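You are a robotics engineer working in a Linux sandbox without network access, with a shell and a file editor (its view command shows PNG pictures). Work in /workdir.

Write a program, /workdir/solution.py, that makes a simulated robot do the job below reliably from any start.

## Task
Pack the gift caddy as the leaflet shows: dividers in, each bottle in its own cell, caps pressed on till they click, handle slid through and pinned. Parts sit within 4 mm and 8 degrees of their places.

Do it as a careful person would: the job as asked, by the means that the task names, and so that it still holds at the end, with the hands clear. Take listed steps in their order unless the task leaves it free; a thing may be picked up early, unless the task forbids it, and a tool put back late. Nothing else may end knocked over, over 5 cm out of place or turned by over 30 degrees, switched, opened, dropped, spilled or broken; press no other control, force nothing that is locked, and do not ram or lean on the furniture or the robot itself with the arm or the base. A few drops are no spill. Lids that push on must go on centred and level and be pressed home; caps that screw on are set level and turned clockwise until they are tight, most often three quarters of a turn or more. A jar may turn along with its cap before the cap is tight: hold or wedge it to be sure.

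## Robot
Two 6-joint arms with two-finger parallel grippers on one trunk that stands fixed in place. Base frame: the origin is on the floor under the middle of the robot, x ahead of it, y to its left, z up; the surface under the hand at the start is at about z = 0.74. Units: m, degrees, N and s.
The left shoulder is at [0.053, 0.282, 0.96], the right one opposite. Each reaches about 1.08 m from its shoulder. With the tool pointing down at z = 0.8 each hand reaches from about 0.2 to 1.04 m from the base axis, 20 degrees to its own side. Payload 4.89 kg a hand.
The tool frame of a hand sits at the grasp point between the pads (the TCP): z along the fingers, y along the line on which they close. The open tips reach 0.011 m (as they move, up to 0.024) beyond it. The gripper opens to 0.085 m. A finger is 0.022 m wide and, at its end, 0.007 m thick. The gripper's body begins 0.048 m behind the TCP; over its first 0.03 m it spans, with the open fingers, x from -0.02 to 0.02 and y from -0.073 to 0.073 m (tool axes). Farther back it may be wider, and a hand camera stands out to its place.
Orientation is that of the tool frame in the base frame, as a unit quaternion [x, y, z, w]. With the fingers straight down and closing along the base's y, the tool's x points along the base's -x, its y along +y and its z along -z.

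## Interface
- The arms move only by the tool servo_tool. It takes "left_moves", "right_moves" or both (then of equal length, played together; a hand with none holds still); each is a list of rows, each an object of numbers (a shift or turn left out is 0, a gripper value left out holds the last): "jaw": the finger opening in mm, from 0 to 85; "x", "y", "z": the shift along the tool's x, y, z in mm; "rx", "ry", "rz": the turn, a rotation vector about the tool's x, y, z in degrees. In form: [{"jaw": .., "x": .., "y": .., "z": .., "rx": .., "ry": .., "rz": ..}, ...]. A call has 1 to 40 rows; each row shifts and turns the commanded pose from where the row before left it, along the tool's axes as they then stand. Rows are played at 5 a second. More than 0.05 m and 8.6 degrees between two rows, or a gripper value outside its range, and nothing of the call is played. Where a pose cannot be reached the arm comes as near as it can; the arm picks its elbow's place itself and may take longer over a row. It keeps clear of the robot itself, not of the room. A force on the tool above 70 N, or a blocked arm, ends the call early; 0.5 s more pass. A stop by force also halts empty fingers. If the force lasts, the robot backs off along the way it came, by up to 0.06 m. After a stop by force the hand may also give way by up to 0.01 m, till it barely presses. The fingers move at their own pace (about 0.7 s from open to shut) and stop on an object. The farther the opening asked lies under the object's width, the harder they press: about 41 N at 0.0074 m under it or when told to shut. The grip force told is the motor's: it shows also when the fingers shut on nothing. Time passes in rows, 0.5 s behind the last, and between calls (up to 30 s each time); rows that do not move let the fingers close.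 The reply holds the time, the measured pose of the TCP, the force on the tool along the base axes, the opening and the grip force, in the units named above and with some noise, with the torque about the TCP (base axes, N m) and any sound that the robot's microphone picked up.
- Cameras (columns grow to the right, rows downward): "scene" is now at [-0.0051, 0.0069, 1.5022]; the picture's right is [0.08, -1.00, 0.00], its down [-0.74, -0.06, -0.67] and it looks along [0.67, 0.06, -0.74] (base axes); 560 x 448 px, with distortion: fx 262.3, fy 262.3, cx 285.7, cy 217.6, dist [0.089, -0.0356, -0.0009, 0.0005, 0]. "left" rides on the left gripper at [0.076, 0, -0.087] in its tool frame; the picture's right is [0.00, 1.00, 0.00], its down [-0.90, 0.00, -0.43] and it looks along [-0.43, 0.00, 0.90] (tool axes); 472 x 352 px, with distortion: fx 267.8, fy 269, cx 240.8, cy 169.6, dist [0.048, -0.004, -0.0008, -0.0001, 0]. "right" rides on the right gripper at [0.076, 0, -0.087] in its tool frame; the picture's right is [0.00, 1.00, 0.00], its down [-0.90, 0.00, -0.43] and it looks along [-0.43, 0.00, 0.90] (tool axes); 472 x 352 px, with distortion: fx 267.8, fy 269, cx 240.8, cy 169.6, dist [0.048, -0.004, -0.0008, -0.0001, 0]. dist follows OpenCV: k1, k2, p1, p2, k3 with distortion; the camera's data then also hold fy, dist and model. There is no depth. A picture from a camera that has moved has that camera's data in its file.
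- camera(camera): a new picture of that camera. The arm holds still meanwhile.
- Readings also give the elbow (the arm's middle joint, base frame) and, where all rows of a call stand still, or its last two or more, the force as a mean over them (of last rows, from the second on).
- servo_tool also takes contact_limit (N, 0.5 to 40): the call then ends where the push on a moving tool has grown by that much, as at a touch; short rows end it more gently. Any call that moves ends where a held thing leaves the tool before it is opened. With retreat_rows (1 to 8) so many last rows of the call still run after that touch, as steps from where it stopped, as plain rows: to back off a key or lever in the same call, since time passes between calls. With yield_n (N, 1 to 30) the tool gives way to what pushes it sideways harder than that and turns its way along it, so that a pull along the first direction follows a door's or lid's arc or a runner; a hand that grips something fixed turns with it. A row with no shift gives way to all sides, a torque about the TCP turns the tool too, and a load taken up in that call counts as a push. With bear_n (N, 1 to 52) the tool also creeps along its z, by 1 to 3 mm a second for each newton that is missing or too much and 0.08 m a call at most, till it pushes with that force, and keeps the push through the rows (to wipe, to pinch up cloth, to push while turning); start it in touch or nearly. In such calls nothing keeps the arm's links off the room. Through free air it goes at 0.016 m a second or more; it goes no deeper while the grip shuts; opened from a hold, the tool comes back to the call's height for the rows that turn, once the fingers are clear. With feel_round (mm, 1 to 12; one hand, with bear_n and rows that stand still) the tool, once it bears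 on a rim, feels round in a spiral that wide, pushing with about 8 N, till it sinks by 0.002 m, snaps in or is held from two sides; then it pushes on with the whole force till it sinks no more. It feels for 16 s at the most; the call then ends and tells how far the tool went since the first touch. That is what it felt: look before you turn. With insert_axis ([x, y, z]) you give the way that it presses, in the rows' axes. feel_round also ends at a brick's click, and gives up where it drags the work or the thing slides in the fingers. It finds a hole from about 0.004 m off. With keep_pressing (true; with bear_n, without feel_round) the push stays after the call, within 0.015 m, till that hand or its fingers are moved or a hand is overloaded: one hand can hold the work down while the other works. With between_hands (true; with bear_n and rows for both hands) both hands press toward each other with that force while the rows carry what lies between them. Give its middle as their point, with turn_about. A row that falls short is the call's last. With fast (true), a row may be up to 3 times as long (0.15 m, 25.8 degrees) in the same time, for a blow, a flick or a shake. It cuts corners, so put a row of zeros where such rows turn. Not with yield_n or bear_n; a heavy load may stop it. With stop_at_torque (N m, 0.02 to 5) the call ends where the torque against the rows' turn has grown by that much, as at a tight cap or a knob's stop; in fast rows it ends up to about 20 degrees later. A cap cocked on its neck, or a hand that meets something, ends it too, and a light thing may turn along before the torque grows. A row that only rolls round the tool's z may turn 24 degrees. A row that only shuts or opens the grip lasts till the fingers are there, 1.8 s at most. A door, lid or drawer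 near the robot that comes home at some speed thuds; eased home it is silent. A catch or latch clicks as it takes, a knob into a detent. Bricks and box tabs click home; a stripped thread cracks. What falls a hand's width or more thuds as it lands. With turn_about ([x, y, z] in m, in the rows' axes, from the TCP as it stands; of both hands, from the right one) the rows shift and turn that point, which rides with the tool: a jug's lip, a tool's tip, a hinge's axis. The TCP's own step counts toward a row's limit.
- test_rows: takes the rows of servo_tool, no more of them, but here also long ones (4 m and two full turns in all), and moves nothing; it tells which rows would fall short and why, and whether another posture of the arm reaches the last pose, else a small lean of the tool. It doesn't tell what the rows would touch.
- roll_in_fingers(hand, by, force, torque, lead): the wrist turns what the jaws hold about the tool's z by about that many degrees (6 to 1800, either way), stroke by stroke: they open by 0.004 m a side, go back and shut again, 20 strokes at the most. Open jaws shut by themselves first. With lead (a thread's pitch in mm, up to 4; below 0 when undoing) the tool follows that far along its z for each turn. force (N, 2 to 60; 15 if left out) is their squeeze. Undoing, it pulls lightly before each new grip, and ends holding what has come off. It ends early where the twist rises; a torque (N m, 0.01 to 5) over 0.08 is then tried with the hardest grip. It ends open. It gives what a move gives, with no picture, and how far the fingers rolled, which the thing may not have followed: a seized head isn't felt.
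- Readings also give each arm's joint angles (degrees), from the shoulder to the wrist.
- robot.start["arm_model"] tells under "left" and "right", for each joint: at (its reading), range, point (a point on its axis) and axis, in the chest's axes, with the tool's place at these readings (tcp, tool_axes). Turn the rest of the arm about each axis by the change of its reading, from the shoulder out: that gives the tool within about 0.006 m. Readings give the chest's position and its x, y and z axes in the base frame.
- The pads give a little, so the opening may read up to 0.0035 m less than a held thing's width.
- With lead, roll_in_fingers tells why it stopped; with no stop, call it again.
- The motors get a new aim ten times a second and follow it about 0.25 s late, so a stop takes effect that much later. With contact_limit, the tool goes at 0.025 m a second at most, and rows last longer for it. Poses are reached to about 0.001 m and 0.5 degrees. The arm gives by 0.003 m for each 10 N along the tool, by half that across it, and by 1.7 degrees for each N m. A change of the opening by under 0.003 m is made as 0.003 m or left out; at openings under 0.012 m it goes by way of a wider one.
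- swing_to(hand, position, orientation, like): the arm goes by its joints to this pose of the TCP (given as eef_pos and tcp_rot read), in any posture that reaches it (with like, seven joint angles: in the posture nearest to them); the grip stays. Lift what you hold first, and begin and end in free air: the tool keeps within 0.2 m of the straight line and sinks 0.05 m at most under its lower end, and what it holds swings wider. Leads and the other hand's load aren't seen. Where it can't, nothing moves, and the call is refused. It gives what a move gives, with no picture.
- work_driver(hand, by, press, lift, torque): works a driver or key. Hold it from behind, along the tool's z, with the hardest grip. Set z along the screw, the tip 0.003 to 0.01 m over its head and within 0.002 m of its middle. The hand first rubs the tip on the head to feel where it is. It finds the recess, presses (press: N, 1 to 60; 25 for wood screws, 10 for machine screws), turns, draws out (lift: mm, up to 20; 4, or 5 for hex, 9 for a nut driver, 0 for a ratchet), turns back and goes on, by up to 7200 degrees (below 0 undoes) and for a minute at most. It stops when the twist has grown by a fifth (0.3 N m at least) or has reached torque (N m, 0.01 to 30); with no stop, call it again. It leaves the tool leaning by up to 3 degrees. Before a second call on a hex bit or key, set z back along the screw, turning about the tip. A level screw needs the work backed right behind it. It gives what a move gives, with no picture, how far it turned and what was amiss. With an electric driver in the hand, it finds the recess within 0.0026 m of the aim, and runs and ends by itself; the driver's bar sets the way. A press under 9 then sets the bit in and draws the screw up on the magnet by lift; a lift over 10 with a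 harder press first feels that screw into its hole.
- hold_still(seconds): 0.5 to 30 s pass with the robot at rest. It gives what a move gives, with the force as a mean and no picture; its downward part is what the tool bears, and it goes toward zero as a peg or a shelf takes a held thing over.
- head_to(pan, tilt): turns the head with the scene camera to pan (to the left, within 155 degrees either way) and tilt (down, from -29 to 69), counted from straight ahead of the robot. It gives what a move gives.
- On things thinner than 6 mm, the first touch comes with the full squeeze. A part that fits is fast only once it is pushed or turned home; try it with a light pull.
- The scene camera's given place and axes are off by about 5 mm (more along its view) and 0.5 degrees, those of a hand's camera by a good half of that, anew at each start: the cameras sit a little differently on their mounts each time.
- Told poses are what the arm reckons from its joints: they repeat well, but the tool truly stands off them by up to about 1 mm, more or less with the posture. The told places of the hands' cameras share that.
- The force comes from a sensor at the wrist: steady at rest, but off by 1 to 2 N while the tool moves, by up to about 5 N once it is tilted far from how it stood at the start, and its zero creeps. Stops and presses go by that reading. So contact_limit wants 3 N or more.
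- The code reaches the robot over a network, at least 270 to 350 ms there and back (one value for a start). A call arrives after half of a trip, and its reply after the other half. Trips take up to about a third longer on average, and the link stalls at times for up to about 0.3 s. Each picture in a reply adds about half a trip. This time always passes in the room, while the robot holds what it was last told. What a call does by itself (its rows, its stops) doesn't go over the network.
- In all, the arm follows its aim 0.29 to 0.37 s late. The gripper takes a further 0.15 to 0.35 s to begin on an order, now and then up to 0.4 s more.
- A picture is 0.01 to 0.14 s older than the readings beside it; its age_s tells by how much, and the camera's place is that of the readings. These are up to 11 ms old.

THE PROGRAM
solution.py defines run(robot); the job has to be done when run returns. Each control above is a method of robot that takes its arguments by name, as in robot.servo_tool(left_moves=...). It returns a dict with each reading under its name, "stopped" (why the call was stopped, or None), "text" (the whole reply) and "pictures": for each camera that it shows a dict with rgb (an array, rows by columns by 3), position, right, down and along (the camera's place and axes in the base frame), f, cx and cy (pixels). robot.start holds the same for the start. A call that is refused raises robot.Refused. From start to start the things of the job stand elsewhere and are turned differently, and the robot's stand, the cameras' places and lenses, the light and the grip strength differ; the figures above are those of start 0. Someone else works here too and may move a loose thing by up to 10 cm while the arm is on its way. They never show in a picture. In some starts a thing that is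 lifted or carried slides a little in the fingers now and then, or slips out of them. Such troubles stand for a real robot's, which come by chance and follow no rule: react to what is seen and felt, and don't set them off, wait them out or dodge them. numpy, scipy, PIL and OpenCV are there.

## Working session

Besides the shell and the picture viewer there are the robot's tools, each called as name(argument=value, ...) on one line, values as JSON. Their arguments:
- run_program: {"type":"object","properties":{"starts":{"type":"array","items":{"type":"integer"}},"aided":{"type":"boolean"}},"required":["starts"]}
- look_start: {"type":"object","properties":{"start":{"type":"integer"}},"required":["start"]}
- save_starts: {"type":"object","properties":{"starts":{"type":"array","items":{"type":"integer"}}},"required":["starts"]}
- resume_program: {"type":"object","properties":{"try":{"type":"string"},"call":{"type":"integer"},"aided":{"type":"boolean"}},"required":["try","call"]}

Start 0 reads:
t: 0.0
left_eef_pos: [0.4943, 0.265, 1.0775]
left_tcp_rot: [0.0, 1.0, 0.0, 0.0]
left_wrist_force: [0.0, 0.0, 0.0]
left_wrist_torque: [0.0, 0.0, 0.0]
left_grip_width: 0.0852
left_gripper_force: 0.0
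left_joint angles: [2.8, -6.2, 0.0, 105.5, 99.3, 90.0, 2.8]
left_elbow: [0.014, 0.4149, 1.383]
right_eef_pos: [0.5391, -0.153, 1.0805]
right_tcp_rot: [0.001, 1.0, 0.0, 0.0]
right_wrist_force: [0.0, 0.0, 0.0]
right_wrist_torque: [0.0, 0.0, 0.0]
right_grip_width: 0.0852
right_gripper_force: 0.1
right_joint angles: [15.0, 6.0, 0.0, 92.8, 98.9, 90.0, 15.0]
right_elbow: [0.1009, -0.402, 1.383]
chest position: [0.0001, 0.0002, 0.96]
chest axes: [[1.0, 0.0, 0.0], [0.0, 1.0, 0.0], [0.0, 0.0, 1.0]]
head pan, tilt: [4.9, 48.0]
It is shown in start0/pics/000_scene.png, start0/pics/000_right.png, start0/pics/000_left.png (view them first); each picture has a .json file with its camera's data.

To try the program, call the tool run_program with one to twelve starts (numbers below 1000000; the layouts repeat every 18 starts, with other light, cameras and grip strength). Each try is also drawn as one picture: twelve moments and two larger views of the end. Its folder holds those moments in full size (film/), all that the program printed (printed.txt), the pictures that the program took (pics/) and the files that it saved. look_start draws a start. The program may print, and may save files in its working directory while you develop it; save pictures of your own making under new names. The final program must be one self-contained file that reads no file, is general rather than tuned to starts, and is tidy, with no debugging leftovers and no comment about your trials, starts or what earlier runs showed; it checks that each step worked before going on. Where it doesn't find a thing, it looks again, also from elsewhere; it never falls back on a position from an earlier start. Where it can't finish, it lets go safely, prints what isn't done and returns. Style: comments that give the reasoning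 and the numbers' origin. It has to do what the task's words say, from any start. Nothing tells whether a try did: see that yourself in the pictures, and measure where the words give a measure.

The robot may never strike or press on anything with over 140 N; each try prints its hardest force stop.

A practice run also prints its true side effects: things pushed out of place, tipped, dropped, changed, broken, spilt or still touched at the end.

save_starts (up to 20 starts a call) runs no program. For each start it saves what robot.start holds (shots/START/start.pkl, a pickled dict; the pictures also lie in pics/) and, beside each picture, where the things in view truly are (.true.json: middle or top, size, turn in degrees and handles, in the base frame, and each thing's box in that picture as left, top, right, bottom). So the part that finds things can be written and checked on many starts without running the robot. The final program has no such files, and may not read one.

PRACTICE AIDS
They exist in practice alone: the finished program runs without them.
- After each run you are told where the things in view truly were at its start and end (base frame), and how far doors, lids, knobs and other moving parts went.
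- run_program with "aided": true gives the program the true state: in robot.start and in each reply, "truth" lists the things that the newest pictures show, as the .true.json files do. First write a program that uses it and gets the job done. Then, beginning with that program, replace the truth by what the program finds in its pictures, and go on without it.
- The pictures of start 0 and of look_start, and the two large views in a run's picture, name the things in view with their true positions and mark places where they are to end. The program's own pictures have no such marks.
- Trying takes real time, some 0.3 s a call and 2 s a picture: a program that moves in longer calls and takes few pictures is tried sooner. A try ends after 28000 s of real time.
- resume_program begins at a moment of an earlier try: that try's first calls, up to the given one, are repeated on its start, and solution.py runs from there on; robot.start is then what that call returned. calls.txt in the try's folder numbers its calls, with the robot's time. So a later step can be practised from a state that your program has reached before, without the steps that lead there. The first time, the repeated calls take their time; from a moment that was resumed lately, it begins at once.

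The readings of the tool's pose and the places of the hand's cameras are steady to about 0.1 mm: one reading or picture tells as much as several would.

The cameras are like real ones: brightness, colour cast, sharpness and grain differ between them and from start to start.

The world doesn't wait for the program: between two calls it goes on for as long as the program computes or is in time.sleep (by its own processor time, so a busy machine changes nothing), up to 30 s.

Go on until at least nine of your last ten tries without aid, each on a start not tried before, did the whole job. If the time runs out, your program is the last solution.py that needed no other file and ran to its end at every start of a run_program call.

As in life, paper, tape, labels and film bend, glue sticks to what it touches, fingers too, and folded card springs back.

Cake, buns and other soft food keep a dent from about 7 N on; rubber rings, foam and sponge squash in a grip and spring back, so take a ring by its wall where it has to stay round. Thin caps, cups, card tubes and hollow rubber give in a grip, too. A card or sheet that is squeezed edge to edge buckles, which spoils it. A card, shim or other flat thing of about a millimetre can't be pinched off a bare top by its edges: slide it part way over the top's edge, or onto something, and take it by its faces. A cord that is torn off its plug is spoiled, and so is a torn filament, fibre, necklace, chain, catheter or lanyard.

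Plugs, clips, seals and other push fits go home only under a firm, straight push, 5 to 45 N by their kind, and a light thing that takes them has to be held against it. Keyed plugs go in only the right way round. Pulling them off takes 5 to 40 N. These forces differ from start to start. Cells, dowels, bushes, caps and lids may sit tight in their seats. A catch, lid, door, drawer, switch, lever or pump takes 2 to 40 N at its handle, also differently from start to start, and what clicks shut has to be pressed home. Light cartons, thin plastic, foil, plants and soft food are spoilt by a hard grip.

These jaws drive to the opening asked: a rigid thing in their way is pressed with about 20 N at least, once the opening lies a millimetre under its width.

```bash
cd /workdir; ls -laR . | head -50; for f in start0/pics/*.json; do echo $f; cat $f; echo; done; nproc; free -g; python3 -c "import cv2, scipy, numpy; print(cv2.__version__, scipy.__version__, numpy.__version__)"
```

```text
.:
total 16
drwxr-xr-x  4 agent agent 4096 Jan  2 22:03 .
drwxr-xr-x 22 root  root  4096 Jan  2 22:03 ..
drwxr-xr-x  2 agent agent 4096 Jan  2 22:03 pics
drwxr-xr-x  3 agent agent 4096 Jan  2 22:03 start0

./pics:
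total 8
drwxr-xr-x 2 agent agent 4096 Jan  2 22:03 .
drwxr-xr-x 4 agent agent 4096 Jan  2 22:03 ..

./start0:
total 12
drwxr-xr-x 3 agent agent 4096 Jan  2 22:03 .
drwxr-xr-x 4 agent agent 4096 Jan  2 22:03 ..
drwxr-xr-x 2 agent agent 4096 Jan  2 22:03 pics

./start0/pics:
total 860
drwxr-xr-x 2 agent agent   4096 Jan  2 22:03 .
drwxr-xr-x 3 agent agent   4096 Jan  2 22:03 ..
-rw-r--r-- 1 agent agent    273 Jan  1  1970 000_left.json
-rw-r--r-- 1 agent agent 223828 Jan  1  1970 000_left.png
-rw-r--r-- 1 agent agent    274 Jan  1  1970 000_right.json
-rw-r--r-- 1 agent agent 217091 Jan  1  1970 000_right.png
-rw-r--r-- 1 agent agent    276 Jan  1  1970 000_scene.json
-rw-r--r-- 1 agent agent 412618 Jan  1  1970 000_scene.png
start0/pics/000_left.json
{"position": [0.4172, 0.2644, 1.1654], "right": [-0.0005, 1.0, 0.0001], "down": [0.9027, 0.0004, 0.4303], "along": [0.4303, 0.0003, -0.9027], "f": 267.8, "cx": 240.8, "cy": 169.6, "fy": 269.0, "dist": [0.048, -0.004, -0.0008, -0.0001, 0], "model": "radial", "age_s": 0.045}
start0/pics/000_right.json
{"position": [0.4631, -0.1526, 1.1666], "right": [0.0007, 1.0, 0.0011], "down": [0.9027, -0.0011, 0.4303], "along": [0.4303, 0.0008, -0.9027], "f": 267.8, "cx": 240.8, "cy": 169.6, "fy": 269.0, "dist": [0.048, -0.004, -0.0008, -0.0001, 0], "model": "radial", "age_s": 0.036}
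start0/pics/000_scene.json
{"position": [-0.0051, 0.0069, 1.5022], "right": [0.0848, -0.9964, 0.0], "down": [-0.7403, -0.063, -0.6694], "along": [0.6669, 0.0568, -0.7429], "f": 262.3, "cx": 285.7, "cy": 217.6, "fy": 262.3, "dist": [0.089, -0.0356, -0.0009, 0.0005, 0], "model": "radial", "age_s": 0.036}
2
               total        used        free      shared  buff/cache   available
Mem:               3           0           3           0           0           3
Swap:              0           0           0
4.12.0 1.16.1 2.3.5
```

View /workdir/start0/pics/000_scene.png

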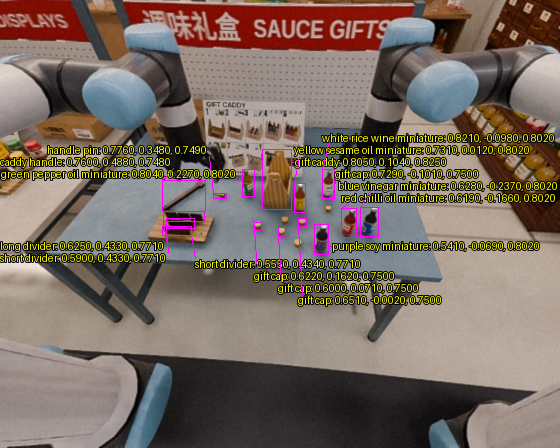

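View /workdir/start0/pics/000_right.png

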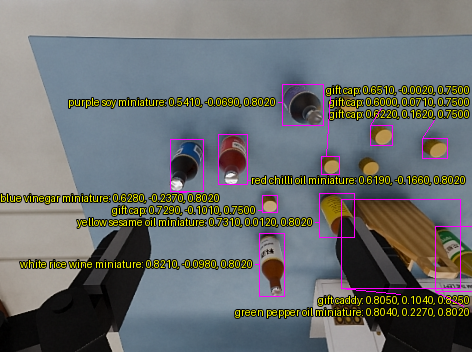

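View /workdir/start0/pics/000_left.png

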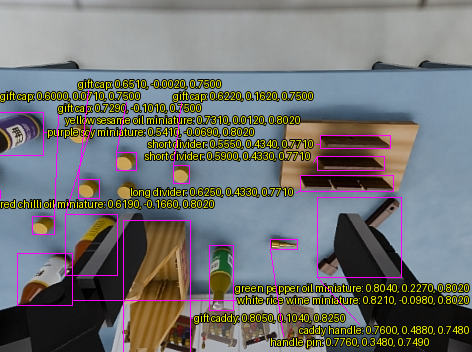

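save_starts(starts=[0,1,2,3,4,5,6,7,8,9,10,11,12,13,14,15,16,17])

```text
shots/0: start.pkl, pics/000_scene.true.json, pics/000_right.true.json, pics/000_left.true.json
shots/1: start.pkl, pics/000_scene.true.json, pics/000_right.true.json, pics/000_left.true.json
shots/2: start.pkl, pics/000_scene.true.json, pics/000_right.true.json, pics/000_left.true.json
shots/3: start.pkl, pics/000_scene.true.json, pics/000_right.true.json, pics/000_left.true.json
shots/4: start.pkl, pics/000_scene.true.json, pics/000_right.true.json, pics/000_left.true.json
shots/5: start.pkl, pics/000_scene.true.json, pics/000_right.true.json, pics/000_left.true.json
shots/6: start.pkl, pics/000_scene.true.json, pics/000_right.true.json, pics/000_left.true.json
shots/7: start.pkl, pics/000_scene.true.json, pics/000_right.true.json, pics/000_left.true.json
shots/8: start.pkl, pics/000_scene.true.json, pics/000_right.true.json, pics/000_left.true.json
shots/9: start.pkl, pics/000_scene.true.json, pics/000_right.true.json, pics/000_left.true.json
shots/10: start.pkl, pics/000_scene.true.json, pics/000_right.true.json, pics/000_left.true.json
shots/11: start.pkl, pics/000_scene.true.json, pics/000_right.true.json, pics/000_left.true.json
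shots/12: start.pkl, pics/000_scene.true.json, pics/000_right.true.json, pics/000_left.true.json
shots/13: start.pkl, pics/000_scene.true.json, pics/000_right.true.json, pics/000_left.true.json
shots/14: start.pkl, pics/000_scene.true.json, pics/000_right.true.json, pics/000_left.true.json
shots/15: start.pkl, pics/000_scene.true.json, pics/000_right.true.json, pics/000_left.true.json
shots/16: start.pkl, pics/000_scene.true.json, pics/000_right.true.json, pics/000_left.true.json
shots/17: start.pkl, pics/000_scene.true.json, pics/000_right.true.json, pics/000_left.true.json
```

look_start(start=1)

```text
t: 0.0
left_eef_pos: [0.5241, 0.1977, 1.0963]
left_tcp_rot: [0.002, 1.0, 0.0, 0.0]
left_wrist_force: [0.0, 0.0, 0.0]
left_wrist_torque: [0.0, 0.0, 0.0]
left_grip_width: 0.0851
left_gripper_force: 0.1
left_joint angles: [10.5, 1.0, 0.0, 95.8, 96.8, 89.9, 10.3]
left_elbow: [0.0658, 0.4122, 1.385]
right_eef_pos: [0.5673, -0.2621, 1.0491]
right_tcp_rot: [0.001, 1.0, 0.0, 0.0]
right_wrist_force: [0.0, 0.0, 0.0]
right_wrist_torque: [0.0, 0.0, 0.0]
right_grip_width: 0.0851
right_gripper_force: 0.1
right_joint angles: [2.7, 4.5, 0.0, 99.2, 103.6, 90.0, 2.8]
right_elbow: [0.0929, -0.4111, 1.3841]
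chest position: [0.0, 0.0, 0.96]
chest axes: [[1.0, -0.0004, 0.0], [0.0004, 1.0, 0.0], [0.0, 0.0, 1.0]]
head pan, tilt: [5.2, 34.3]
pictures: runs/002_start1/pics/000_scene.png, runs/002_start1/pics/000_right.png, runs/002_start1/pics/000_left.png
```

```bash
cd /workdir; ls -R shots/0 runs; for f in shots/0/pics/*.true.json; do echo $f; cat $f; echo; done; python3 -c "
import pickle
d=pickle.load(open('shots/0/start.pkl','rb'))
for k,v in d.items():
    if k=='pictures':
        for c,p in v.items(): print(c,{a:(b if a!='rgb' else b.shape) for a,b in p.items()})
    else: print(k,repr(v))
"
```

```text
runs:
002_start1

runs/002_start1:
pics

runs/002_start1/pics:
000_left.json
000_left.png
000_right.json
000_right.png
000_scene.json
000_scene.png

shots/0:
pics
start.pkl

shots/0/pics:
000_left.json
000_left.png
000_left.true.json
000_right.json
000_right.png
000_right.true.json
000_scene.json
000_scene.png
000_scene.true.json
shots/0/pics/000_left.true.json
{"time_s": 0.0, "things": [{"name": "gift caddy", "centre": [0.805, 0.104, 0.825], "size": [0.156, 0.101, 0.17], "yaw": 179.0, "tilt": 0, "foot_top_z": [0.74, 0.91], "box": [123, 220, 190, 354]}, {"name": "long divider", "centre": [0.625, 0.433, 0.771], "size": [0.134, 0.004, 0.05], "yaw": -91.0, "tilt": 0, "foot_top_z": [0.746, 0.796], "box": [300, 175, 393, 191]}, {"name": "short divider", "centre": [0.59, 0.433, 0.771], "size": [0.088, 0.004, 0.05], "yaw": -91.0, "tilt": 0, "foot_top_z": [0.746, 0.796], "box": [317, 156, 384, 170]}, {"name": "short divider", "centre": [0.555, 0.434, 0.771], "size": [0.088, 0.004, 0.05], "yaw": -91.0, "tilt": 0, "foot_top_z": [0.746, 0.796], "box": [320, 135, 390, 148]}, {"name": "purple soy miniature", "centre": [0.541, -0.069, 0.802], "size": [0.04, 0.04, 0.124], "yaw": 170.0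, "tilt": 0, "foot_top_z": [0.74, 0.864], "box": [-10, 112, 43, 155]}, {"name": "red chilli oil miniature", "centre": [0.619, -0.166, 0.802], "size": [0.04, 0.04, 0.124], "yaw": -137.0, "tilt": 0, "foot_top_z": [0.74, 0.864], "box": [-9, 162, -1, 181]}, {"name": "yellow sesame oil miniature", "centre": [0.731, 0.012, 0.802], "size": [0.04, 0.04, 0.124], "yaw": 165.0, "tilt": 0, "foot_top_z": [0.74, 0.864], "box": [65, 214, 117, 275]}, {"name": "blue vinegar miniature", "centre": [0.628, -0.237, 0.802], "size": [0.04, 0.04, 0.124], "yaw": -30.0, "tilt": 0, "foot_top_z": [0.74, 0.864]}, {"name": "green pepper oil miniature", "centre": [0.804, 0.227, 0.802], "size": [0.04, 0.04, 0.124], "yaw": -35.0, "tilt": 0, "foot_top_z": [0.74, 0.864], "box": [209, 245, 233, 310]}, {"name": "white rice wine miniature", "centre": [0.821, -0.098, 0.802], "size": [0.04, 0.04, 0.124], "yaw": -56.0, "tilt": 0, "foot_top_z": [0.74, 0.864], "box": [17, 253, 72, 305]}, {"name": "caddy handle", "centre": [0.76, 0.488, 0.748], "size": [0.2, 0.032, 0.016], "yaw": 148.0, "tilt": 0, "foot_top_z": [0.74, 0.756], "box": [317, 197, 401, 277]}, {"name": "handle pin", "centre": [0.776, 0.348, 0.749], "size": [0.018, 0.018, 0.052], "yaw": -5.0, "tilt": 90, "foot_top_z": [0.74, 0.758], "box": [270, 239, 297, 249]}, {"name": "gift cap", "centre": [0.729, -0.101, 0.75], "size": [0.025, 0.025, 0.02], "yaw": 22.0, "tilt": 0, "foot_top_z": [0.74, 0.76], "box": [32, 216, 54, 234]}, {"name": "gift cap", "centre": [0.622, 0.162, 0.75], "size": [0.025, 0.025, 0.02], "yaw": -115.0, "tilt": 0, "foot_top_z": [0.74, 0.76], "box": [173, 165, 189, 183]}, {"name": "gift cap", "centre": [0.6, 0.071, 0.75], "size": [0.025, 0.025, 0.02], "yaw": -154.0, "tilt": 0, "foot_top_z": [0.74, 0.76], "box": [116, 152, 136, 170]}, {"name":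 "gift cap", "centre": [0.651, -0.002, 0.75], "size": [0.025, 0.025, 0.02], "yaw": -7.0, "tilt": 0, "foot_top_z": [0.74, 0.76], "box": [78, 179, 99, 198]}]}
shots/0/pics/000_right.true.json
{"time_s": 0.0, "things": [{"name": "gift caddy", "centre": [0.805, 0.104, 0.825], "size": [0.156, 0.101, 0.17], "yaw": 179.0, "tilt": 0, "foot_top_z": [0.74, 0.91], "box": [341, 199, 460, 288]}, {"name": "long divider", "centre": [0.625, 0.433, 0.771], "size": [0.134, 0.004, 0.05], "yaw": -91.0, "tilt": 0, "foot_top_z": [0.746, 0.796]}, {"name": "short divider", "centre": [0.59, 0.433, 0.771], "size": [0.088, 0.004, 0.05], "yaw": -91.0, "tilt": 0, "foot_top_z": [0.746, 0.796]}, {"name": "short divider", "centre": [0.555, 0.434, 0.771], "size": [0.088, 0.004, 0.05], "yaw": -91.0, "tilt": 0, "foot_top_z": [0.746, 0.796]}, {"name": "purple soy miniature", "centre": [0.541, -0.069, 0.802], "size": [0.04, 0.04, 0.124], "yaw": 170.0, "tilt": 0, "foot_top_z": [0.74, 0.864], "box": [282, 84, 323, 125]}, {"name": "red chilli oil miniature", "centre": [0.619, -0.166, 0.802], "size": [0.04, 0.04, 0.124], "yaw": -137.0, "tilt": 0, "foot_top_z": [0.74, 0.864], "box": [218, 134, 247, 184]}, {"name": "yellow sesame oil miniature", "centre": [0.731, 0.012, 0.802], "size": [0.04, 0.04, 0.124], "yaw": 165.0, "tilt": 0, "foot_top_z": [0.74, 0.864], "box": [319, 193, 354, 237]}, {"name": "blue vinegar miniature", "centre": [0.628, -0.237, 0.802], "size": [0.04, 0.04, 0.124], "yaw": -30.0, "tilt": 0, "foot_top_z": [0.74, 0.864], "box": [170, 139, 203, 191]}, {"name": "green pepper oil miniature", "centre": [0.804, 0.227, 0.802], "size": [0.04, 0.04, 0.124], "yaw": -35.0, "tilt": 0, "foot_top_z": [0.74, 0.864], "box": [435, 226, 492, 291]}, {"name": "white rice wine miniature", "centre": [0.821, -0.098, 0.802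], "size": [0.04, 0.04, 0.124], "yaw": -56.0, "tilt": 0, "foot_top_z": [0.74, 0.864], "box": [259, 233, 284, 296]}, {"name": "caddy handle", "centre": [0.76, 0.488, 0.748], "size": [0.2, 0.032, 0.016], "yaw": 148.0, "tilt": 0, "foot_top_z": [0.74, 0.756]}, {"name": "handle pin", "centre": [0.776, 0.348, 0.749], "size": [0.018, 0.018, 0.052], "yaw": -5.0, "tilt": 90, "foot_top_z": [0.74, 0.758]}, {"name": "gift cap", "centre": [0.729, -0.101, 0.75], "size": [0.025, 0.025, 0.02], "yaw": 22.0, "tilt": 0, "foot_top_z": [0.74, 0.76], "box": [262, 195, 277, 212]}, {"name": "gift cap", "centre": [0.622, 0.162, 0.75], "size": [0.025, 0.025, 0.02], "yaw": -115.0, "tilt": 0, "foot_top_z": [0.74, 0.76], "box": [422, 138, 447, 158]}, {"name": "gift cap", "centre": [0.6, 0.071, 0.75], "size": [0.025, 0.025, 0.02], "yaw": -154.0, "tilt": 0, "foot_top_z": [0.74, 0.76], "box": [370, 125, 392, 145]}, {"name": "gift cap", "centre": [0.651, -0.002, 0.75], "size": [0.025, 0.025, 0.02], "yaw": -7.0, "tilt": 0, "foot_top_z": [0.74, 0.76], "box": [321, 156, 339, 174]}]}
shots/0/pics/000_scene.true.json
{"time_s": 0.0, "things": [{"name": "gift caddy", "centre": [0.805, 0.104, 0.825], "size": [0.156, 0.101, 0.17], "yaw": 179.0, "tilt": 0, "foot_top_z": [0.74, 0.91], "box": [262, 149, 291, 209]}, {"name": "long divider", "centre": [0.625, 0.433, 0.771], "size": [0.134, 0.004, 0.05], "yaw": -91.0, "tilt": 0, "foot_top_z": [0.746, 0.796], "box": [163, 211, 204, 221]}, {"name": "short divider", "centre": [0.59, 0.433, 0.771], "size": [0.088, 0.004, 0.05], "yaw": -91.0, "tilt": 0, "foot_top_z": [0.746, 0.796], "box": [166, 218, 194, 228]}, {"name": "short divider", "centre": [0.555, 0.434, 0.771], "size": [0.088, 0.004, 0.05], "yaw": -91.0, "tilt": 0, "foot_top_z": [0.746, 0.796], "box": [162, 226,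 191, 235]}, {"name": "purple soy miniature", "centre": [0.541, -0.069, 0.802], "size": [0.04, 0.04, 0.124], "yaw": 170.0, "tilt": 0, "foot_top_z": [0.74, 0.864], "box": [314, 224, 328, 254]}, {"name": "red chilli oil miniature", "centre": [0.619, -0.166, 0.802], "size": [0.04, 0.04, 0.124], "yaw": -137.0, "tilt": 0, "foot_top_z": [0.74, 0.864], "box": [341, 208, 356, 237]}, {"name": "yellow sesame oil miniature", "centre": [0.731, 0.012, 0.802], "size": [0.04, 0.04, 0.124], "yaw": 165.0, "tilt": 0, "foot_top_z": [0.74, 0.864], "box": [294, 183, 305, 212]}, {"name": "blue vinegar miniature", "centre": [0.628, -0.237, 0.802], "size": [0.04, 0.04, 0.124], "yaw": -30.0, "tilt": 0, "foot_top_z": [0.74, 0.864], "box": [360, 207, 378, 236]}, {"name": "green pepper oil miniature", "centre": [0.804, 0.227, 0.802], "size": [0.04, 0.04, 0.124], "yaw": -35.0, "tilt": 0, "foot_top_z": [0.74, 0.864], "box": [242, 169, 254, 196]}, {"name": "white rice wine miniature", "centre": [0.821, -0.098, 0.802], "size": [0.04, 0.04, 0.124], "yaw": -56.0, "tilt": 0, "foot_top_z": [0.74, 0.864], "box": [322, 169, 334, 198]}, {"name": "caddy handle", "centre": [0.76, 0.488, 0.748], "size": [0.2, 0.032, 0.016], "yaw": 148.0, "tilt": 0, "foot_top_z": [0.74, 0.756], "box": [162, 180, 205, 211]}, {"name": "handle pin", "centre": [0.776, 0.348, 0.749], "size": [0.018, 0.018, 0.052], "yaw": -5.0, "tilt": 90, "foot_top_z": [0.74, 0.758], "box": [213, 193, 226, 198]}, {"name": "gift cap", "centre": [0.729, -0.101, 0.75], "size": [0.025, 0.025, 0.02], "yaw": 22.0, "tilt": 0, "foot_top_z": [0.74, 0.76], "box": [325, 205, 331, 213]}, {"name": "gift cap", "centre": [0.622, 0.162, 0.75], "size": [0.025, 0.025, 0.02], "yaw": -115.0, "tilt": 0, "foot_top_z": [0.74, 0.76], "box": [254, 222, 261, 230]}, {"name": "gift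 cap", "centre": [0.6, 0.071, 0.75], "size": [0.025, 0.025, 0.02], "yaw": -154.0, "tilt": 0, "foot_top_z": [0.74, 0.76], "box": [278, 227, 285, 236]}, {"name": "gift cap", "centre": [0.651, -0.002, 0.75], "size": [0.025, 0.025, 0.02], "yaw": -7.0, "tilt": 0, "foot_top_z": [0.74, 0.76], "box": [298, 218, 306, 226]}]}
stopped None
text 't: 0.0\nleft_eef_pos: [0.4943, 0.265, 1.0775]\nleft_tcp_rot: [0.0, 1.0, 0.0, 0.0]\nleft_wrist_force: [0.0, 0.0, 0.0]\nleft_wrist_torque: [0.0, 0.0, 0.0]\nleft_grip_width: 0.0852\nleft_gripper_force: 0.0\nleft_joint angles: [2.8, -6.2, 0.0, 105.5, 99.3, 90.0, 2.8]\nleft_elbow: [0.014, 0.4149, 1.383]\nright_eef_pos: [0.5391, -0.153, 1.0805]\nright_tcp_rot: [0.001, 1.0, 0.0, 0.0]\nright_wrist_force: [0.0, 0.0, 0.0]\nright_wrist_torque: [0.0, 0.0, 0.0]\nright_grip_width: 0.0852\nright_gripper_force: 0.1\nright_joint angles: [15.0, 6.0, 0.0, 92.8, 98.9, 90.0, 15.0]\nright_elbow: [0.1009, -0.402, 1.383]\nchest position: [0.0001, 0.0002, 0.96]\nchest axes: [[1.0, 0.0, 0.0], [0.0, 1.0, 0.0], [0.0, 0.0, 1.0]]\nhead pan, tilt: [4.9, 48.0]'
t 0.0
left_eef_pos [0.4943, 0.265, 1.0775]
left_tcp_rot [0.0, 1.0, 0.0, 0.0]
left_wrist_force [0.0, 0.0, 0.0]
left_wrist_torque [0.0, 0.0, 0.0]
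left_grip_width 0.0852
left_gripper_force 0.0
left_joint angles [2.8, -6.2, 0.0, 105.5, 99.3, 90.0, 2.8]
left_elbow [0.014, 0.4149, 1.383]
right_eef_pos [0.5391, -0.153, 1.0805]
right_tcp_rot [0.001, 1.0, 0.0, 0.0]
right_wrist_force [0.0, 0.0, 0.0]
right_wrist_torque [0.0, 0.0, 0.0]
right_grip_width 0.0852
right_gripper_force 0.1
right_joint angles [15.0, 6.0, 0.0, 92.8, 98.9, 90.0, 15.0]
right_elbow [0.1009, -0.402, 1.383]
chest position [0.0001, 0.0002, 0.96]
chest axes [[1.0, 0.0, 0.0], [0.0, 1.0, 0.0], [0.0, 0.0, 1.0]]
head pan, tilt [4.9, 48.0]
scene {'position': array([-0.0051,  0.0069,  1.5022]), 'right': array([ 0.0848, -0.9964,  0.    ]), 'down': array([-0.7403, -0.063 , -0.6694]), 'along': array([ 0.6669,  0.0568, -0.7429]), 'f': 262.3, 'cx': 285.7, 'cy': 217.6, 'fy': 262.3, 'dist': array([ 0.089 , -0.0356, -0.0009,  0.0005,  0.    ]), 'model': 'radial', 'age_s': 0.036, 'rgb': (448, 560, 3)}
right {'position': array([ 0.4631, -0.1526,  1.1666]), 'right': array([7.0e-04, 1.0e+00, 1.1e-03]), 'down': array([ 0.9027, -0.0011,  0.4303]), 'along': array([ 4.303e-01,  8.000e-04, -9.027e-01]), 'f': 267.8, 'cx': 240.8, 'cy': 169.6, 'fy': 269.0, 'dist': array([ 0.048 , -0.004 , -0.0008, -0.0001,  0.    ]), 'model': 'radial', 'age_s': 0.036, 'rgb': (352, 472, 3)}
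left {'position': array([0.4172, 0.2644, 1.1654]), 'right': array([-5.e-04,  1.e+00,  1.e-04]), 'down': array([9.027e-01, 4.000e-04, 4.303e-01]), 'along': array([ 4.303e-01,  3.000e-04, -9.027e-01]), 'f': 267.8, 'cx': 240.8, 'cy': 169.6, 'fy': 269.0, 'dist': array([ 0.048 , -0.004 , -0.0008, -0.0001,  0.    ]), 'model': 'radial', 'age_s': 0.045, 'rgb': (352, 472, 3)}
arm_model {'left': {'at': [2.77, -6.18, 0.0, 105.45, 99.29, 89.98, 2.79], 'range': [[-170.0, 170.0], [-95.0, 112.0], [0.0, 0.0], [2.0, 164.0], [-66.0, 273.0], [-170.0, 170.0], [-175.0, 175.0]], 'point': [[0.06, 0.42, 0.0], [0.0533, 0.2822, 0.0], [0.0533, 0.2822, 0.0], [0.0139, 0.4152, 0.4225], [0.4004, 0.3965, 0.3594], [0.3942, 0.2697, 0.3594], [0.4942, 0.2648, 0.2594]], 'axis': [[0.0, 0.0, -1.0], [0.0483, 0.9988, 0.0], [0.0, 0.0, 0.0], [0.0483, 0.9988, 0.0], [-0.0483, -0.9988, 0.0], [0.9988, -0.0483, 0.0003], [-0.0003, 0.0003, 1.0]], 'slides': [False, False, False, False, False, False, False], 'tcp': [0.4942, 0.2648, 0.1174], 'tool_axes': [[-1.0, -0.0004, -0.0003], [-0.0004, 1.0, -0.0003], [0.0003, -0.0003, -1.0]]}, 'right': {'at': [15.0, 6.01, 0.0, 92.83, 98.87, 89.98, 15.05], 'range': [[-170.0, 170.0], [-95.0, 112.0], [0.0, 0.0], [2.0, 164.0], [-66.0, 273.0], [-170.0, 170.0], [-175.0, 175.0]], 'point': [[0.06, -0.42, 0.0], [0.0243, -0.2867, 0.0], [0.0243, -0.2867, 0.0], [0.1012, -0.4017, 0.4227], [0.4753, -0.3015, 0.3624], [0.4424, -0.1788, 0.3624], [0.5391, -0.1529, 0.2625]], 'axis': [[0.0, 0.0, 1.0], [-0.2588, 0.9659, 0.0], [0.0, 0.0, 0.0], [-0.2588, 0.9659, 0.0], [0.2588, -0.9659, 0.0], [-0.9659, -0.2588, -0.0006], [0.0004, 0.0005, -1.0]], 'slides': [False, False, False, False, False, False, False], 'tcp': [0.5391, -0.1528, 0.1204], 'tool_axes': [[-1.0, 0.0009, -0.0004], [0.0009, 1.0, 0.0005], [0.0004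, 0.0005, -1.0]]}}
```

View /workdir/runs/002_start1/pics/000_scene.png

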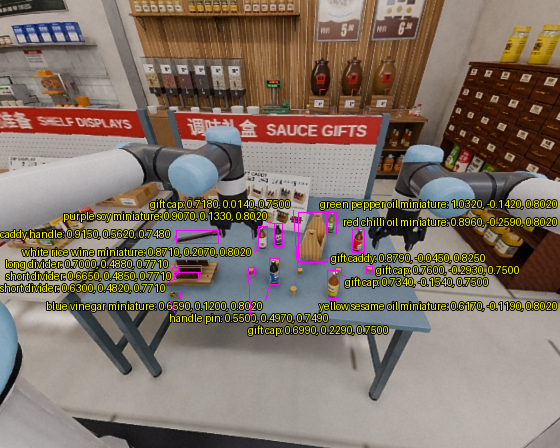

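```bash
cd /workdir; cat > summary.py <<'E'
import json,glob,pickle
for s in range(18):
    seen={}
    for c in ['scene','left','right']:
        for t in json.load(open(f'shots/{s}/pics/000_{c}.true.json'))['things']:
            seen[(t['name'],tuple(t['centre']))]=t
    d=pickle.load(open(f'shots/{s}/start.pkl','rb'))
    print('== start',s,d['left_eef_pos'],d['right_eef_pos'],d['head pan, tilt'],d['chest position'])
    print('  '+'; '.join(f"{t['name'].split()[0] if 'mini' in t['name'] else t['name'].replace('gift ','').replace(' divider','D').replace('caddy handle','handle').replace('handle pin','pin')} {t['centre'][0]:.2f},{t['centre'][1]:.2f}"+(f" y{t['yaw']:.0f}" if 'mini' not in t['name'] and 'cap' not in t['name'] else '') for t in seen.values()))
    print('  sizes',set((t['name'][-6:],tuple(t['size']),tuple(t['foot_top_z'])) for t in seen.values()) if s in (0,5) else len(set((t['name'][-6:],tuple(t['size']),tuple(t['foot_top_z'])) for t in seen.values())), [ (t['size'],t['foot_top_z']) for t in seen.values() if t['name']=='gift caddy'])
E
python3 summary.py
python3 -c "
from PIL import Image
import pickle
W=Image.new('RGB',(3*600,3*400))
for i in range(9):
    d=pickle.load(open(f'shots/{i}/start.pkl','rb'))
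    im=Image.fromarray(d['pictures']['scene']['rgb'])
    W.paste(im.crop((130,90,430,290) if d['head pan, tilt'][1]>42 else (130,140,430,340)).resize((600,400),Image.LANCZOS),((i%3)*600,(i//3)*400))
W.save('pics/m1.png')
"
```

```text
== start 0 [0.4943, 0.265, 1.0775] [0.5391, -0.153, 1.0805] [4.9, 48.0] [0.0001, 0.0002, 0.96]
  caddy 0.81,0.10 y179; longD 0.62,0.43 y-91; shortD 0.59,0.43 y-91; shortD 0.56,0.43 y-91; purple 0.54,-0.07; red 0.62,-0.17; yellow 0.73,0.01; blue 0.63,-0.24; green 0.80,0.23; white 0.82,-0.10; handle 0.76,0.49 y148; pin 0.78,0.35 y-5; cap 0.73,-0.10; cap 0.62,0.16; cap 0.60,0.07; cap 0.65,-0.00
  sizes {('ivider', (0.134, 0.004, 0.05), (0.746, 0.796)), ('iature', (0.04, 0.04, 0.124), (0.74, 0.864)), ('le pin', (0.018, 0.018, 0.052), (0.74, 0.758)), ('ft cap', (0.025, 0.025, 0.02), (0.74, 0.76)), (' caddy', (0.156, 0.101, 0.17), (0.74, 0.91)), ('handle', (0.2, 0.032, 0.016), (0.74, 0.756)), ('ivider', (0.088, 0.004, 0.05), (0.746, 0.796))} [([0.156, 0.101, 0.17], [0.74, 0.91])]
== start 1 [0.5241, 0.1977, 1.0963] [0.5673, -0.2621, 1.0491] [5.2, 34.3] [0.0, 0.0, 0.96]
  caddy 0.88,-0.04 y167; longD 0.70,0.49 y-85; shortD 0.67,0.48 y-85; shortD 0.63,0.48 y-85; purple 0.91,0.13; red 0.90,-0.26; yellow 0.62,-0.12; blue 0.66,0.12; green 1.03,-0.14; white 0.87,0.21; handle 0.92,0.56 y115; pin 0.55,0.50 y154; cap 0.70,0.23; cap 0.73,-0.15; cap 0.72,0.01; cap 0.76,-0.29
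  sizes 7 [([0.156, 0.101, 0.17], [0.74, 0.91])]
== start 2 [0.6145, 0.2477, 1.0822] [0.5124, -0.3372, 1.1026] [2.6, 48.2] [-0.0, -0.0001, 0.9599]
  caddy 0.54,0.08 y1; longD 0.55,0.30 y-101; shortD 0.51,0.31 y-101; shortD 0.48,0.31 y-101; purple 0.48,-0.03; red 0.68,-0.10; yellow 0.81,0.10; blue 0.67,-0.34; green 0.78,-0.23; white 0.59,-0.03; handle 0.68,0.26 y55; pin 0.67,0.07 y50; cap 0.71,-0.04; cap 0.51,-0.13; cap 0.60,-0.18; cap 0.71,-0.28
  sizes 7 [([0.156, 0.101, 0.17], [0.74, 0.91])]
== start 3 [0.5982, 0.3092, 1.018] [0.5204, -0.2103, 1.0645] [13.8, 46.1] [-0.0001, -0.0, 0.9602]
  caddy 0.75,0.22 y-101; longD 0.64,0.48 y-78; shortD 0.61,0.47 y-78; shortD 0.57,0.47 y-78; purple 0.62,0.18; red 0.72,-0.12; yellow 0.91,-0.12; blue 0.64,0.05; green 0.60,-0.13; white 0.54,0.07; handle 0.75,0.52 y-103; pin 0.62,0.29 y-94; cap 0.67,-0.19; cap 0.72,-0.20; cap 0.67,-0.24; cap 0.78,-0.02
  sizes 7 [([0.156, 0.101, 0.17], [0.74, 0.91])]
== start 4 [0.5892, 0.1658, 1.0686] [0.5143, -0.2229, 1.1232] [1.9, 46.8] [0.0001, 0.0, 0.9602]
  caddy 0.72,0.10 y-33; longD 0.54,0.32 y-96; shortD 0.50,0.32 y-96; shortD 0.47,0.33 y-96; purple 0.62,-0.19; red 0.52,-0.28; yellow 0.51,0.12; blue 0.61,-0.34; green 0.69,-0.11; white 0.56,-0.09; handle 0.80,0.43 y-109; pin 0.61,0.24 y-16; cap 0.70,-0.32; cap 0.57,0.00; cap 0.82,-0.18; cap 0.61,-0.10
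  sizes 7 [([0.156, 0.101, 0.17], [0.74, 0.91])]
== start 5 [0.6694, 0.4486, 1.0823] [0.6351, -0.1539, 1.0261] [7.4, 46.2] [-0.0001, -0.0003, 0.96]
  caddy 0.55,0.19 y-160; longD 0.57,0.44 y-106; shortD 0.53,0.45 y-106; shortD 0.50,0.46 y-106; purple 0.74,-0.13; red 0.51,-0.10; yellow 0.82,0.20; blue 0.56,-0.29; green 0.75,0.03; white 0.73,0.21; handle 0.73,0.42 y-60; pin 0.45,0.50 y-22; cap 0.48,0.30; cap 0.59,0.07; cap 0.50,-0.02; cap 0.75,-0.21
  sizes {('ivider', (0.134, 0.004, 0.05), (0.746, 0.796)), ('iature', (0.04, 0.04, 0.124), (0.74, 0.864)), ('ft cap', (0.025, 0.025, 0.02), (0.74, 0.76)), (' caddy', (0.156, 0.101, 0.17), (0.74, 0.91)), ('le pin', (0.018, 0.018, 0.052), (0.74, 0.759)), ('handle', (0.2, 0.032, 0.016), (0.74, 0.756)), ('ivider', (0.088, 0.004, 0.05), (0.746, 0.796))} [([0.156, 0.101, 0.17], [0.74, 0.91])]
== start 6 [0.6632, 0.3551, 1.1015] [0.5896, -0.2978, 1.0296] [2.3, 48.9] [-0.0, -0.0, 0.9602]
  caddy 0.67,0.06 y-15; longD 0.68,0.32 y-95; shortD 0.64,0.33 y-95; shortD 0.61,0.33 y-95; purple 0.82,-0.13; red 0.55,-0.17; yellow 0.53,0.04; blue 0.81,-0.06; green 0.46,-0.10; white 0.48,-0.27; handle 0.78,0.29 y-80; pin 0.81,0.15 y86; cap 0.48,0.17; cap 0.45,-0.15; cap 0.69,-0.09; cap 0.55,0.19
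  sizes 7 [([0.156, 0.101, 0.17], [0.74, 0.91])]
== start 7 [0.5419, 0.1433, 1.1045] [0.5445, -0.3079, 1.0803] [7.0, 46.9] [-0.0001, 0.0002, 0.96]
  caddy 0.88,-0.17 y-11; longD 0.66,0.34 y-109; shortD 0.62,0.35 y-109; shortD 0.59,0.36 y-109; purple 0.90,0.05; red 0.82,-0.33; yellow 0.60,0.11; blue 0.56,-0.16; green 0.89,-0.06; white 0.73,-0.23; handle 0.79,0.44 y-108; pin 0.90,0.45 y1; cap 0.60,0.00; cap 0.76,0.02; cap 0.62,0.18; cap 0.72,0.04
  sizes 7 [([0.156, 0.101, 0.17], [0.74, 0.91])]
== start 8 [0.5615, 0.2687, 1.0243] [0.526, -0.1924, 1.1231] [8.9, 40.6] [0.0001, 0.0001, 0.96]
  caddy 0.61,0.24 y-99; longD 0.59,0.45 y-113; shortD 0.56,0.46 y-113; shortD 0.53,0.48 y-113; purple 0.71,-0.05; red 0.70,-0.17; yellow 0.79,-0.28; blue 0.61,-0.01; green 0.80,0.06; white 0.79,0.20; handle 0.77,0.42 y117; pin 0.48,0.17 y-66; cap 0.56,-0.25; cap 0.55,0.08; cap 0.46,0.06; cap 0.76,-0.18
  sizes 7 [([0.156, 0.101, 0.17], [0.74, 0.91])]
== start 9 [0.6324, 0.3942, 1.0904] [0.6116, -0.1582, 1.0566] [8.6, 46.5] [-0.0, 0.0001, 0.9601]
  caddy 0.81,0.12 y76; longD 0.59,0.46 y-98; shortD 0.56,0.46 y-98; shortD 0.52,0.47 y-98; purple 0.72,0.30; red 0.77,-0.12; yellow 0.54,0.02; blue 0.95,-0.06; green 0.61,0.18; white 0.66,-0.20; handle 0.79,0.43 y85; pin 0.68,0.40 y108; cap 0.57,-0.18; cap 0.69,-0.07; cap 0.60,0.30; cap 0.54,0.28
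  sizes 7 [([0.156, 0.101, 0.17], [0.74, 0.91])]
== start 10 [0.5291, 0.1841, 1.0374] [0.604, -0.3062, 1.0607] [-3.0, 46.7] [-0.0, -0.0001, 0.9601]
  caddy 0.76,0.05 y-100; longD 0.70,0.35 y-83; shortD 0.66,0.34 y-83; shortD 0.63,0.34 y-83; purple 0.96,0.07; red 0.72,-0.08; yellow 0.66,-0.19; blue 0.57,-0.34; green 0.78,-0.20; white 0.62,-0.03; handle 0.90,0.24 y-153; pin 0.55,0.36 y-32; cap 0.80,-0.12; cap 0.94,-0.17; cap 0.57,-0.13; cap 0.60,0.09
  sizes 7 [([0.156, 0.101, 0.17], [0.74, 0.91])]
== start 11 [0.4863, 0.2791, 1.0791] [0.6746, -0.263, 1.0674] [1.8, 36.9] [0.0001, 0.0, 0.96]
  caddy 0.83,0.19 y-91; longD 0.67,0.31 y-124; shortD 0.64,0.33 y-124; shortD 0.61,0.35 y-124; purple 0.64,-0.06; red 0.72,-0.22; yellow 0.71,0.17; blue 0.91,-0.17; green 0.64,0.11; white 0.71,-0.14; handle 0.85,0.47 y84; pin 0.70,0.01 y-58; cap 0.53,-0.07; cap 0.51,0.09; cap 0.83,-0.21; cap 0.64,-0.21
  sizes 7 [([0.156, 0.101, 0.17], [0.74, 0.91])]
== start 12 [0.5319, 0.1765, 1.0385] [0.6532, -0.2674, 1.0674] [5.1, 49.0] [0.0001, 0.0, 0.9598]
  caddy 0.66,0.22 y140; longD 0.57,0.44 y-90; shortD 0.53,0.44 y-90; shortD 0.50,0.44 y-90; purple 0.64,-0.10; red 0.67,0.07; yellow 0.56,-0.01; blue 0.73,-0.01; green 0.74,-0.11; white 0.56,-0.20; handle 0.69,0.48 y128; pin 0.44,0.07 y-146; cap 0.66,-0.21; cap 0.84,0.15; cap 0.54,-0.14; cap 0.50,0.19
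  sizes 7 [([0.156, 0.101, 0.17], [0.74, 0.91])]
== start 13 [0.5605, 0.2876, 1.1195] [0.5353, -0.1659, 1.0958] [10.3, 44.2] [-0.0, -0.0, 0.96]
  caddy 0.80,0.22 y-49; longD 0.62,0.47 y-91; shortD 0.59,0.47 y-91; shortD 0.55,0.47 y-91; purple 0.58,-0.18; red 0.88,0.07; yellow 0.80,0.04; blue 0.72,-0.24; green 0.64,0.00; white 0.64,0.08; handle 0.77,0.39 y158; pin 0.59,0.25 y121; cap 0.73,0.04; cap 0.89,-0.23; cap 0.62,-0.09; cap 0.79,-0.07
  sizes 7 [([0.156, 0.101, 0.17], [0.74, 0.91])]
== start 14 [0.5958, 0.2384, 1.112] [0.6298, -0.1649, 1.0455] [6.1, 46.6] [-0.0001, -0.0, 0.96]
  caddy 0.62,0.19 y176; longD 0.63,0.39 y-93; shortD 0.59,0.40 y-93; shortD 0.56,0.40 y-93; purple 0.76,0.09; red 0.78,-0.26; yellow 0.60,-0.04; blue 0.84,0.00; green 0.53,0.03; white 0.74,-0.33; handle 0.77,0.49 y77; pin 0.76,0.18 y137; cap 0.70,0.09; cap 0.82,-0.05; cap 0.64,-0.15; cap 0.69,-0.24
  sizes 7 [([0.156, 0.101, 0.17], [0.74, 0.91])]
== start 15 [0.5891, 0.3768, 1.0735] [0.5393, -0.1527, 1.1016] [0.8, 47.5] [-0.0001, -0.0001, 0.96]
  caddy 0.66,0.08 y-95; longD 0.55,0.33 y-106; shortD 0.52,0.33 y-106; shortD 0.49,0.34 y-106; purple 0.55,0.07; red 0.62,-0.15; yellow 0.51,-0.32; blue 0.59,-0.09; green 0.80,0.09; white 0.84,-0.32; handle 0.72,0.23 y-1; pin 0.66,0.33 y-93; cap 0.47,0.13; cap 0.75,-0.18; cap 0.63,-0.32; cap 0.47,-0.23
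  sizes 7 [([0.156, 0.101, 0.17], [0.74, 0.91])]
== start 16 [0.6009, 0.1425, 1.0551] [0.5123, -0.2268, 1.0524] [-0.6, 35.8] [-0.0, 0.0, 0.9599]
  caddy 0.81,0.12 y-136; longD 0.73,0.41 y-93; shortD 0.70,0.41 y-93; shortD 0.66,0.41 y-93; purple 0.72,-0.13; red 0.80,-0.30; yellow 0.83,-0.07; blue 0.69,-0.27; green 0.85,-0.16; white 0.64,-0.14; handle 0.88,0.46 y133; pin 0.72,0.26 y59; cap 0.96,-0.11; cap 0.87,-0.35; cap 0.74,-0.03; cap 0.62,-0.21
  sizes 7 [([0.156, 0.101, 0.17], [0.74, 0.91])]
== start 17 [0.6408, 0.3268, 1.0714] [0.632, -0.2037, 1.0287] [6.3, 40.6] [-0.0001, 0.0001, 0.9601]
  caddy 0.61,0.22 y-60; longD 0.69,0.46 y-90; shortD 0.65,0.46 y-90; shortD 0.61,0.46 y-90; purple 0.82,0.12; red 0.83,-0.19; yellow 0.73,0.03; blue 0.82,-0.30; green 0.67,0.01; white 0.85,-0.07; handle 0.92,0.28 y-127; pin 0.56,0.44 y161; cap 0.84,0.06; cap 0.60,-0.03; cap 0.62,-0.24; cap 0.65,0.07
  sizes 7 [([0.156, 0.101, 0.17], [0.74, 0.91])]
```

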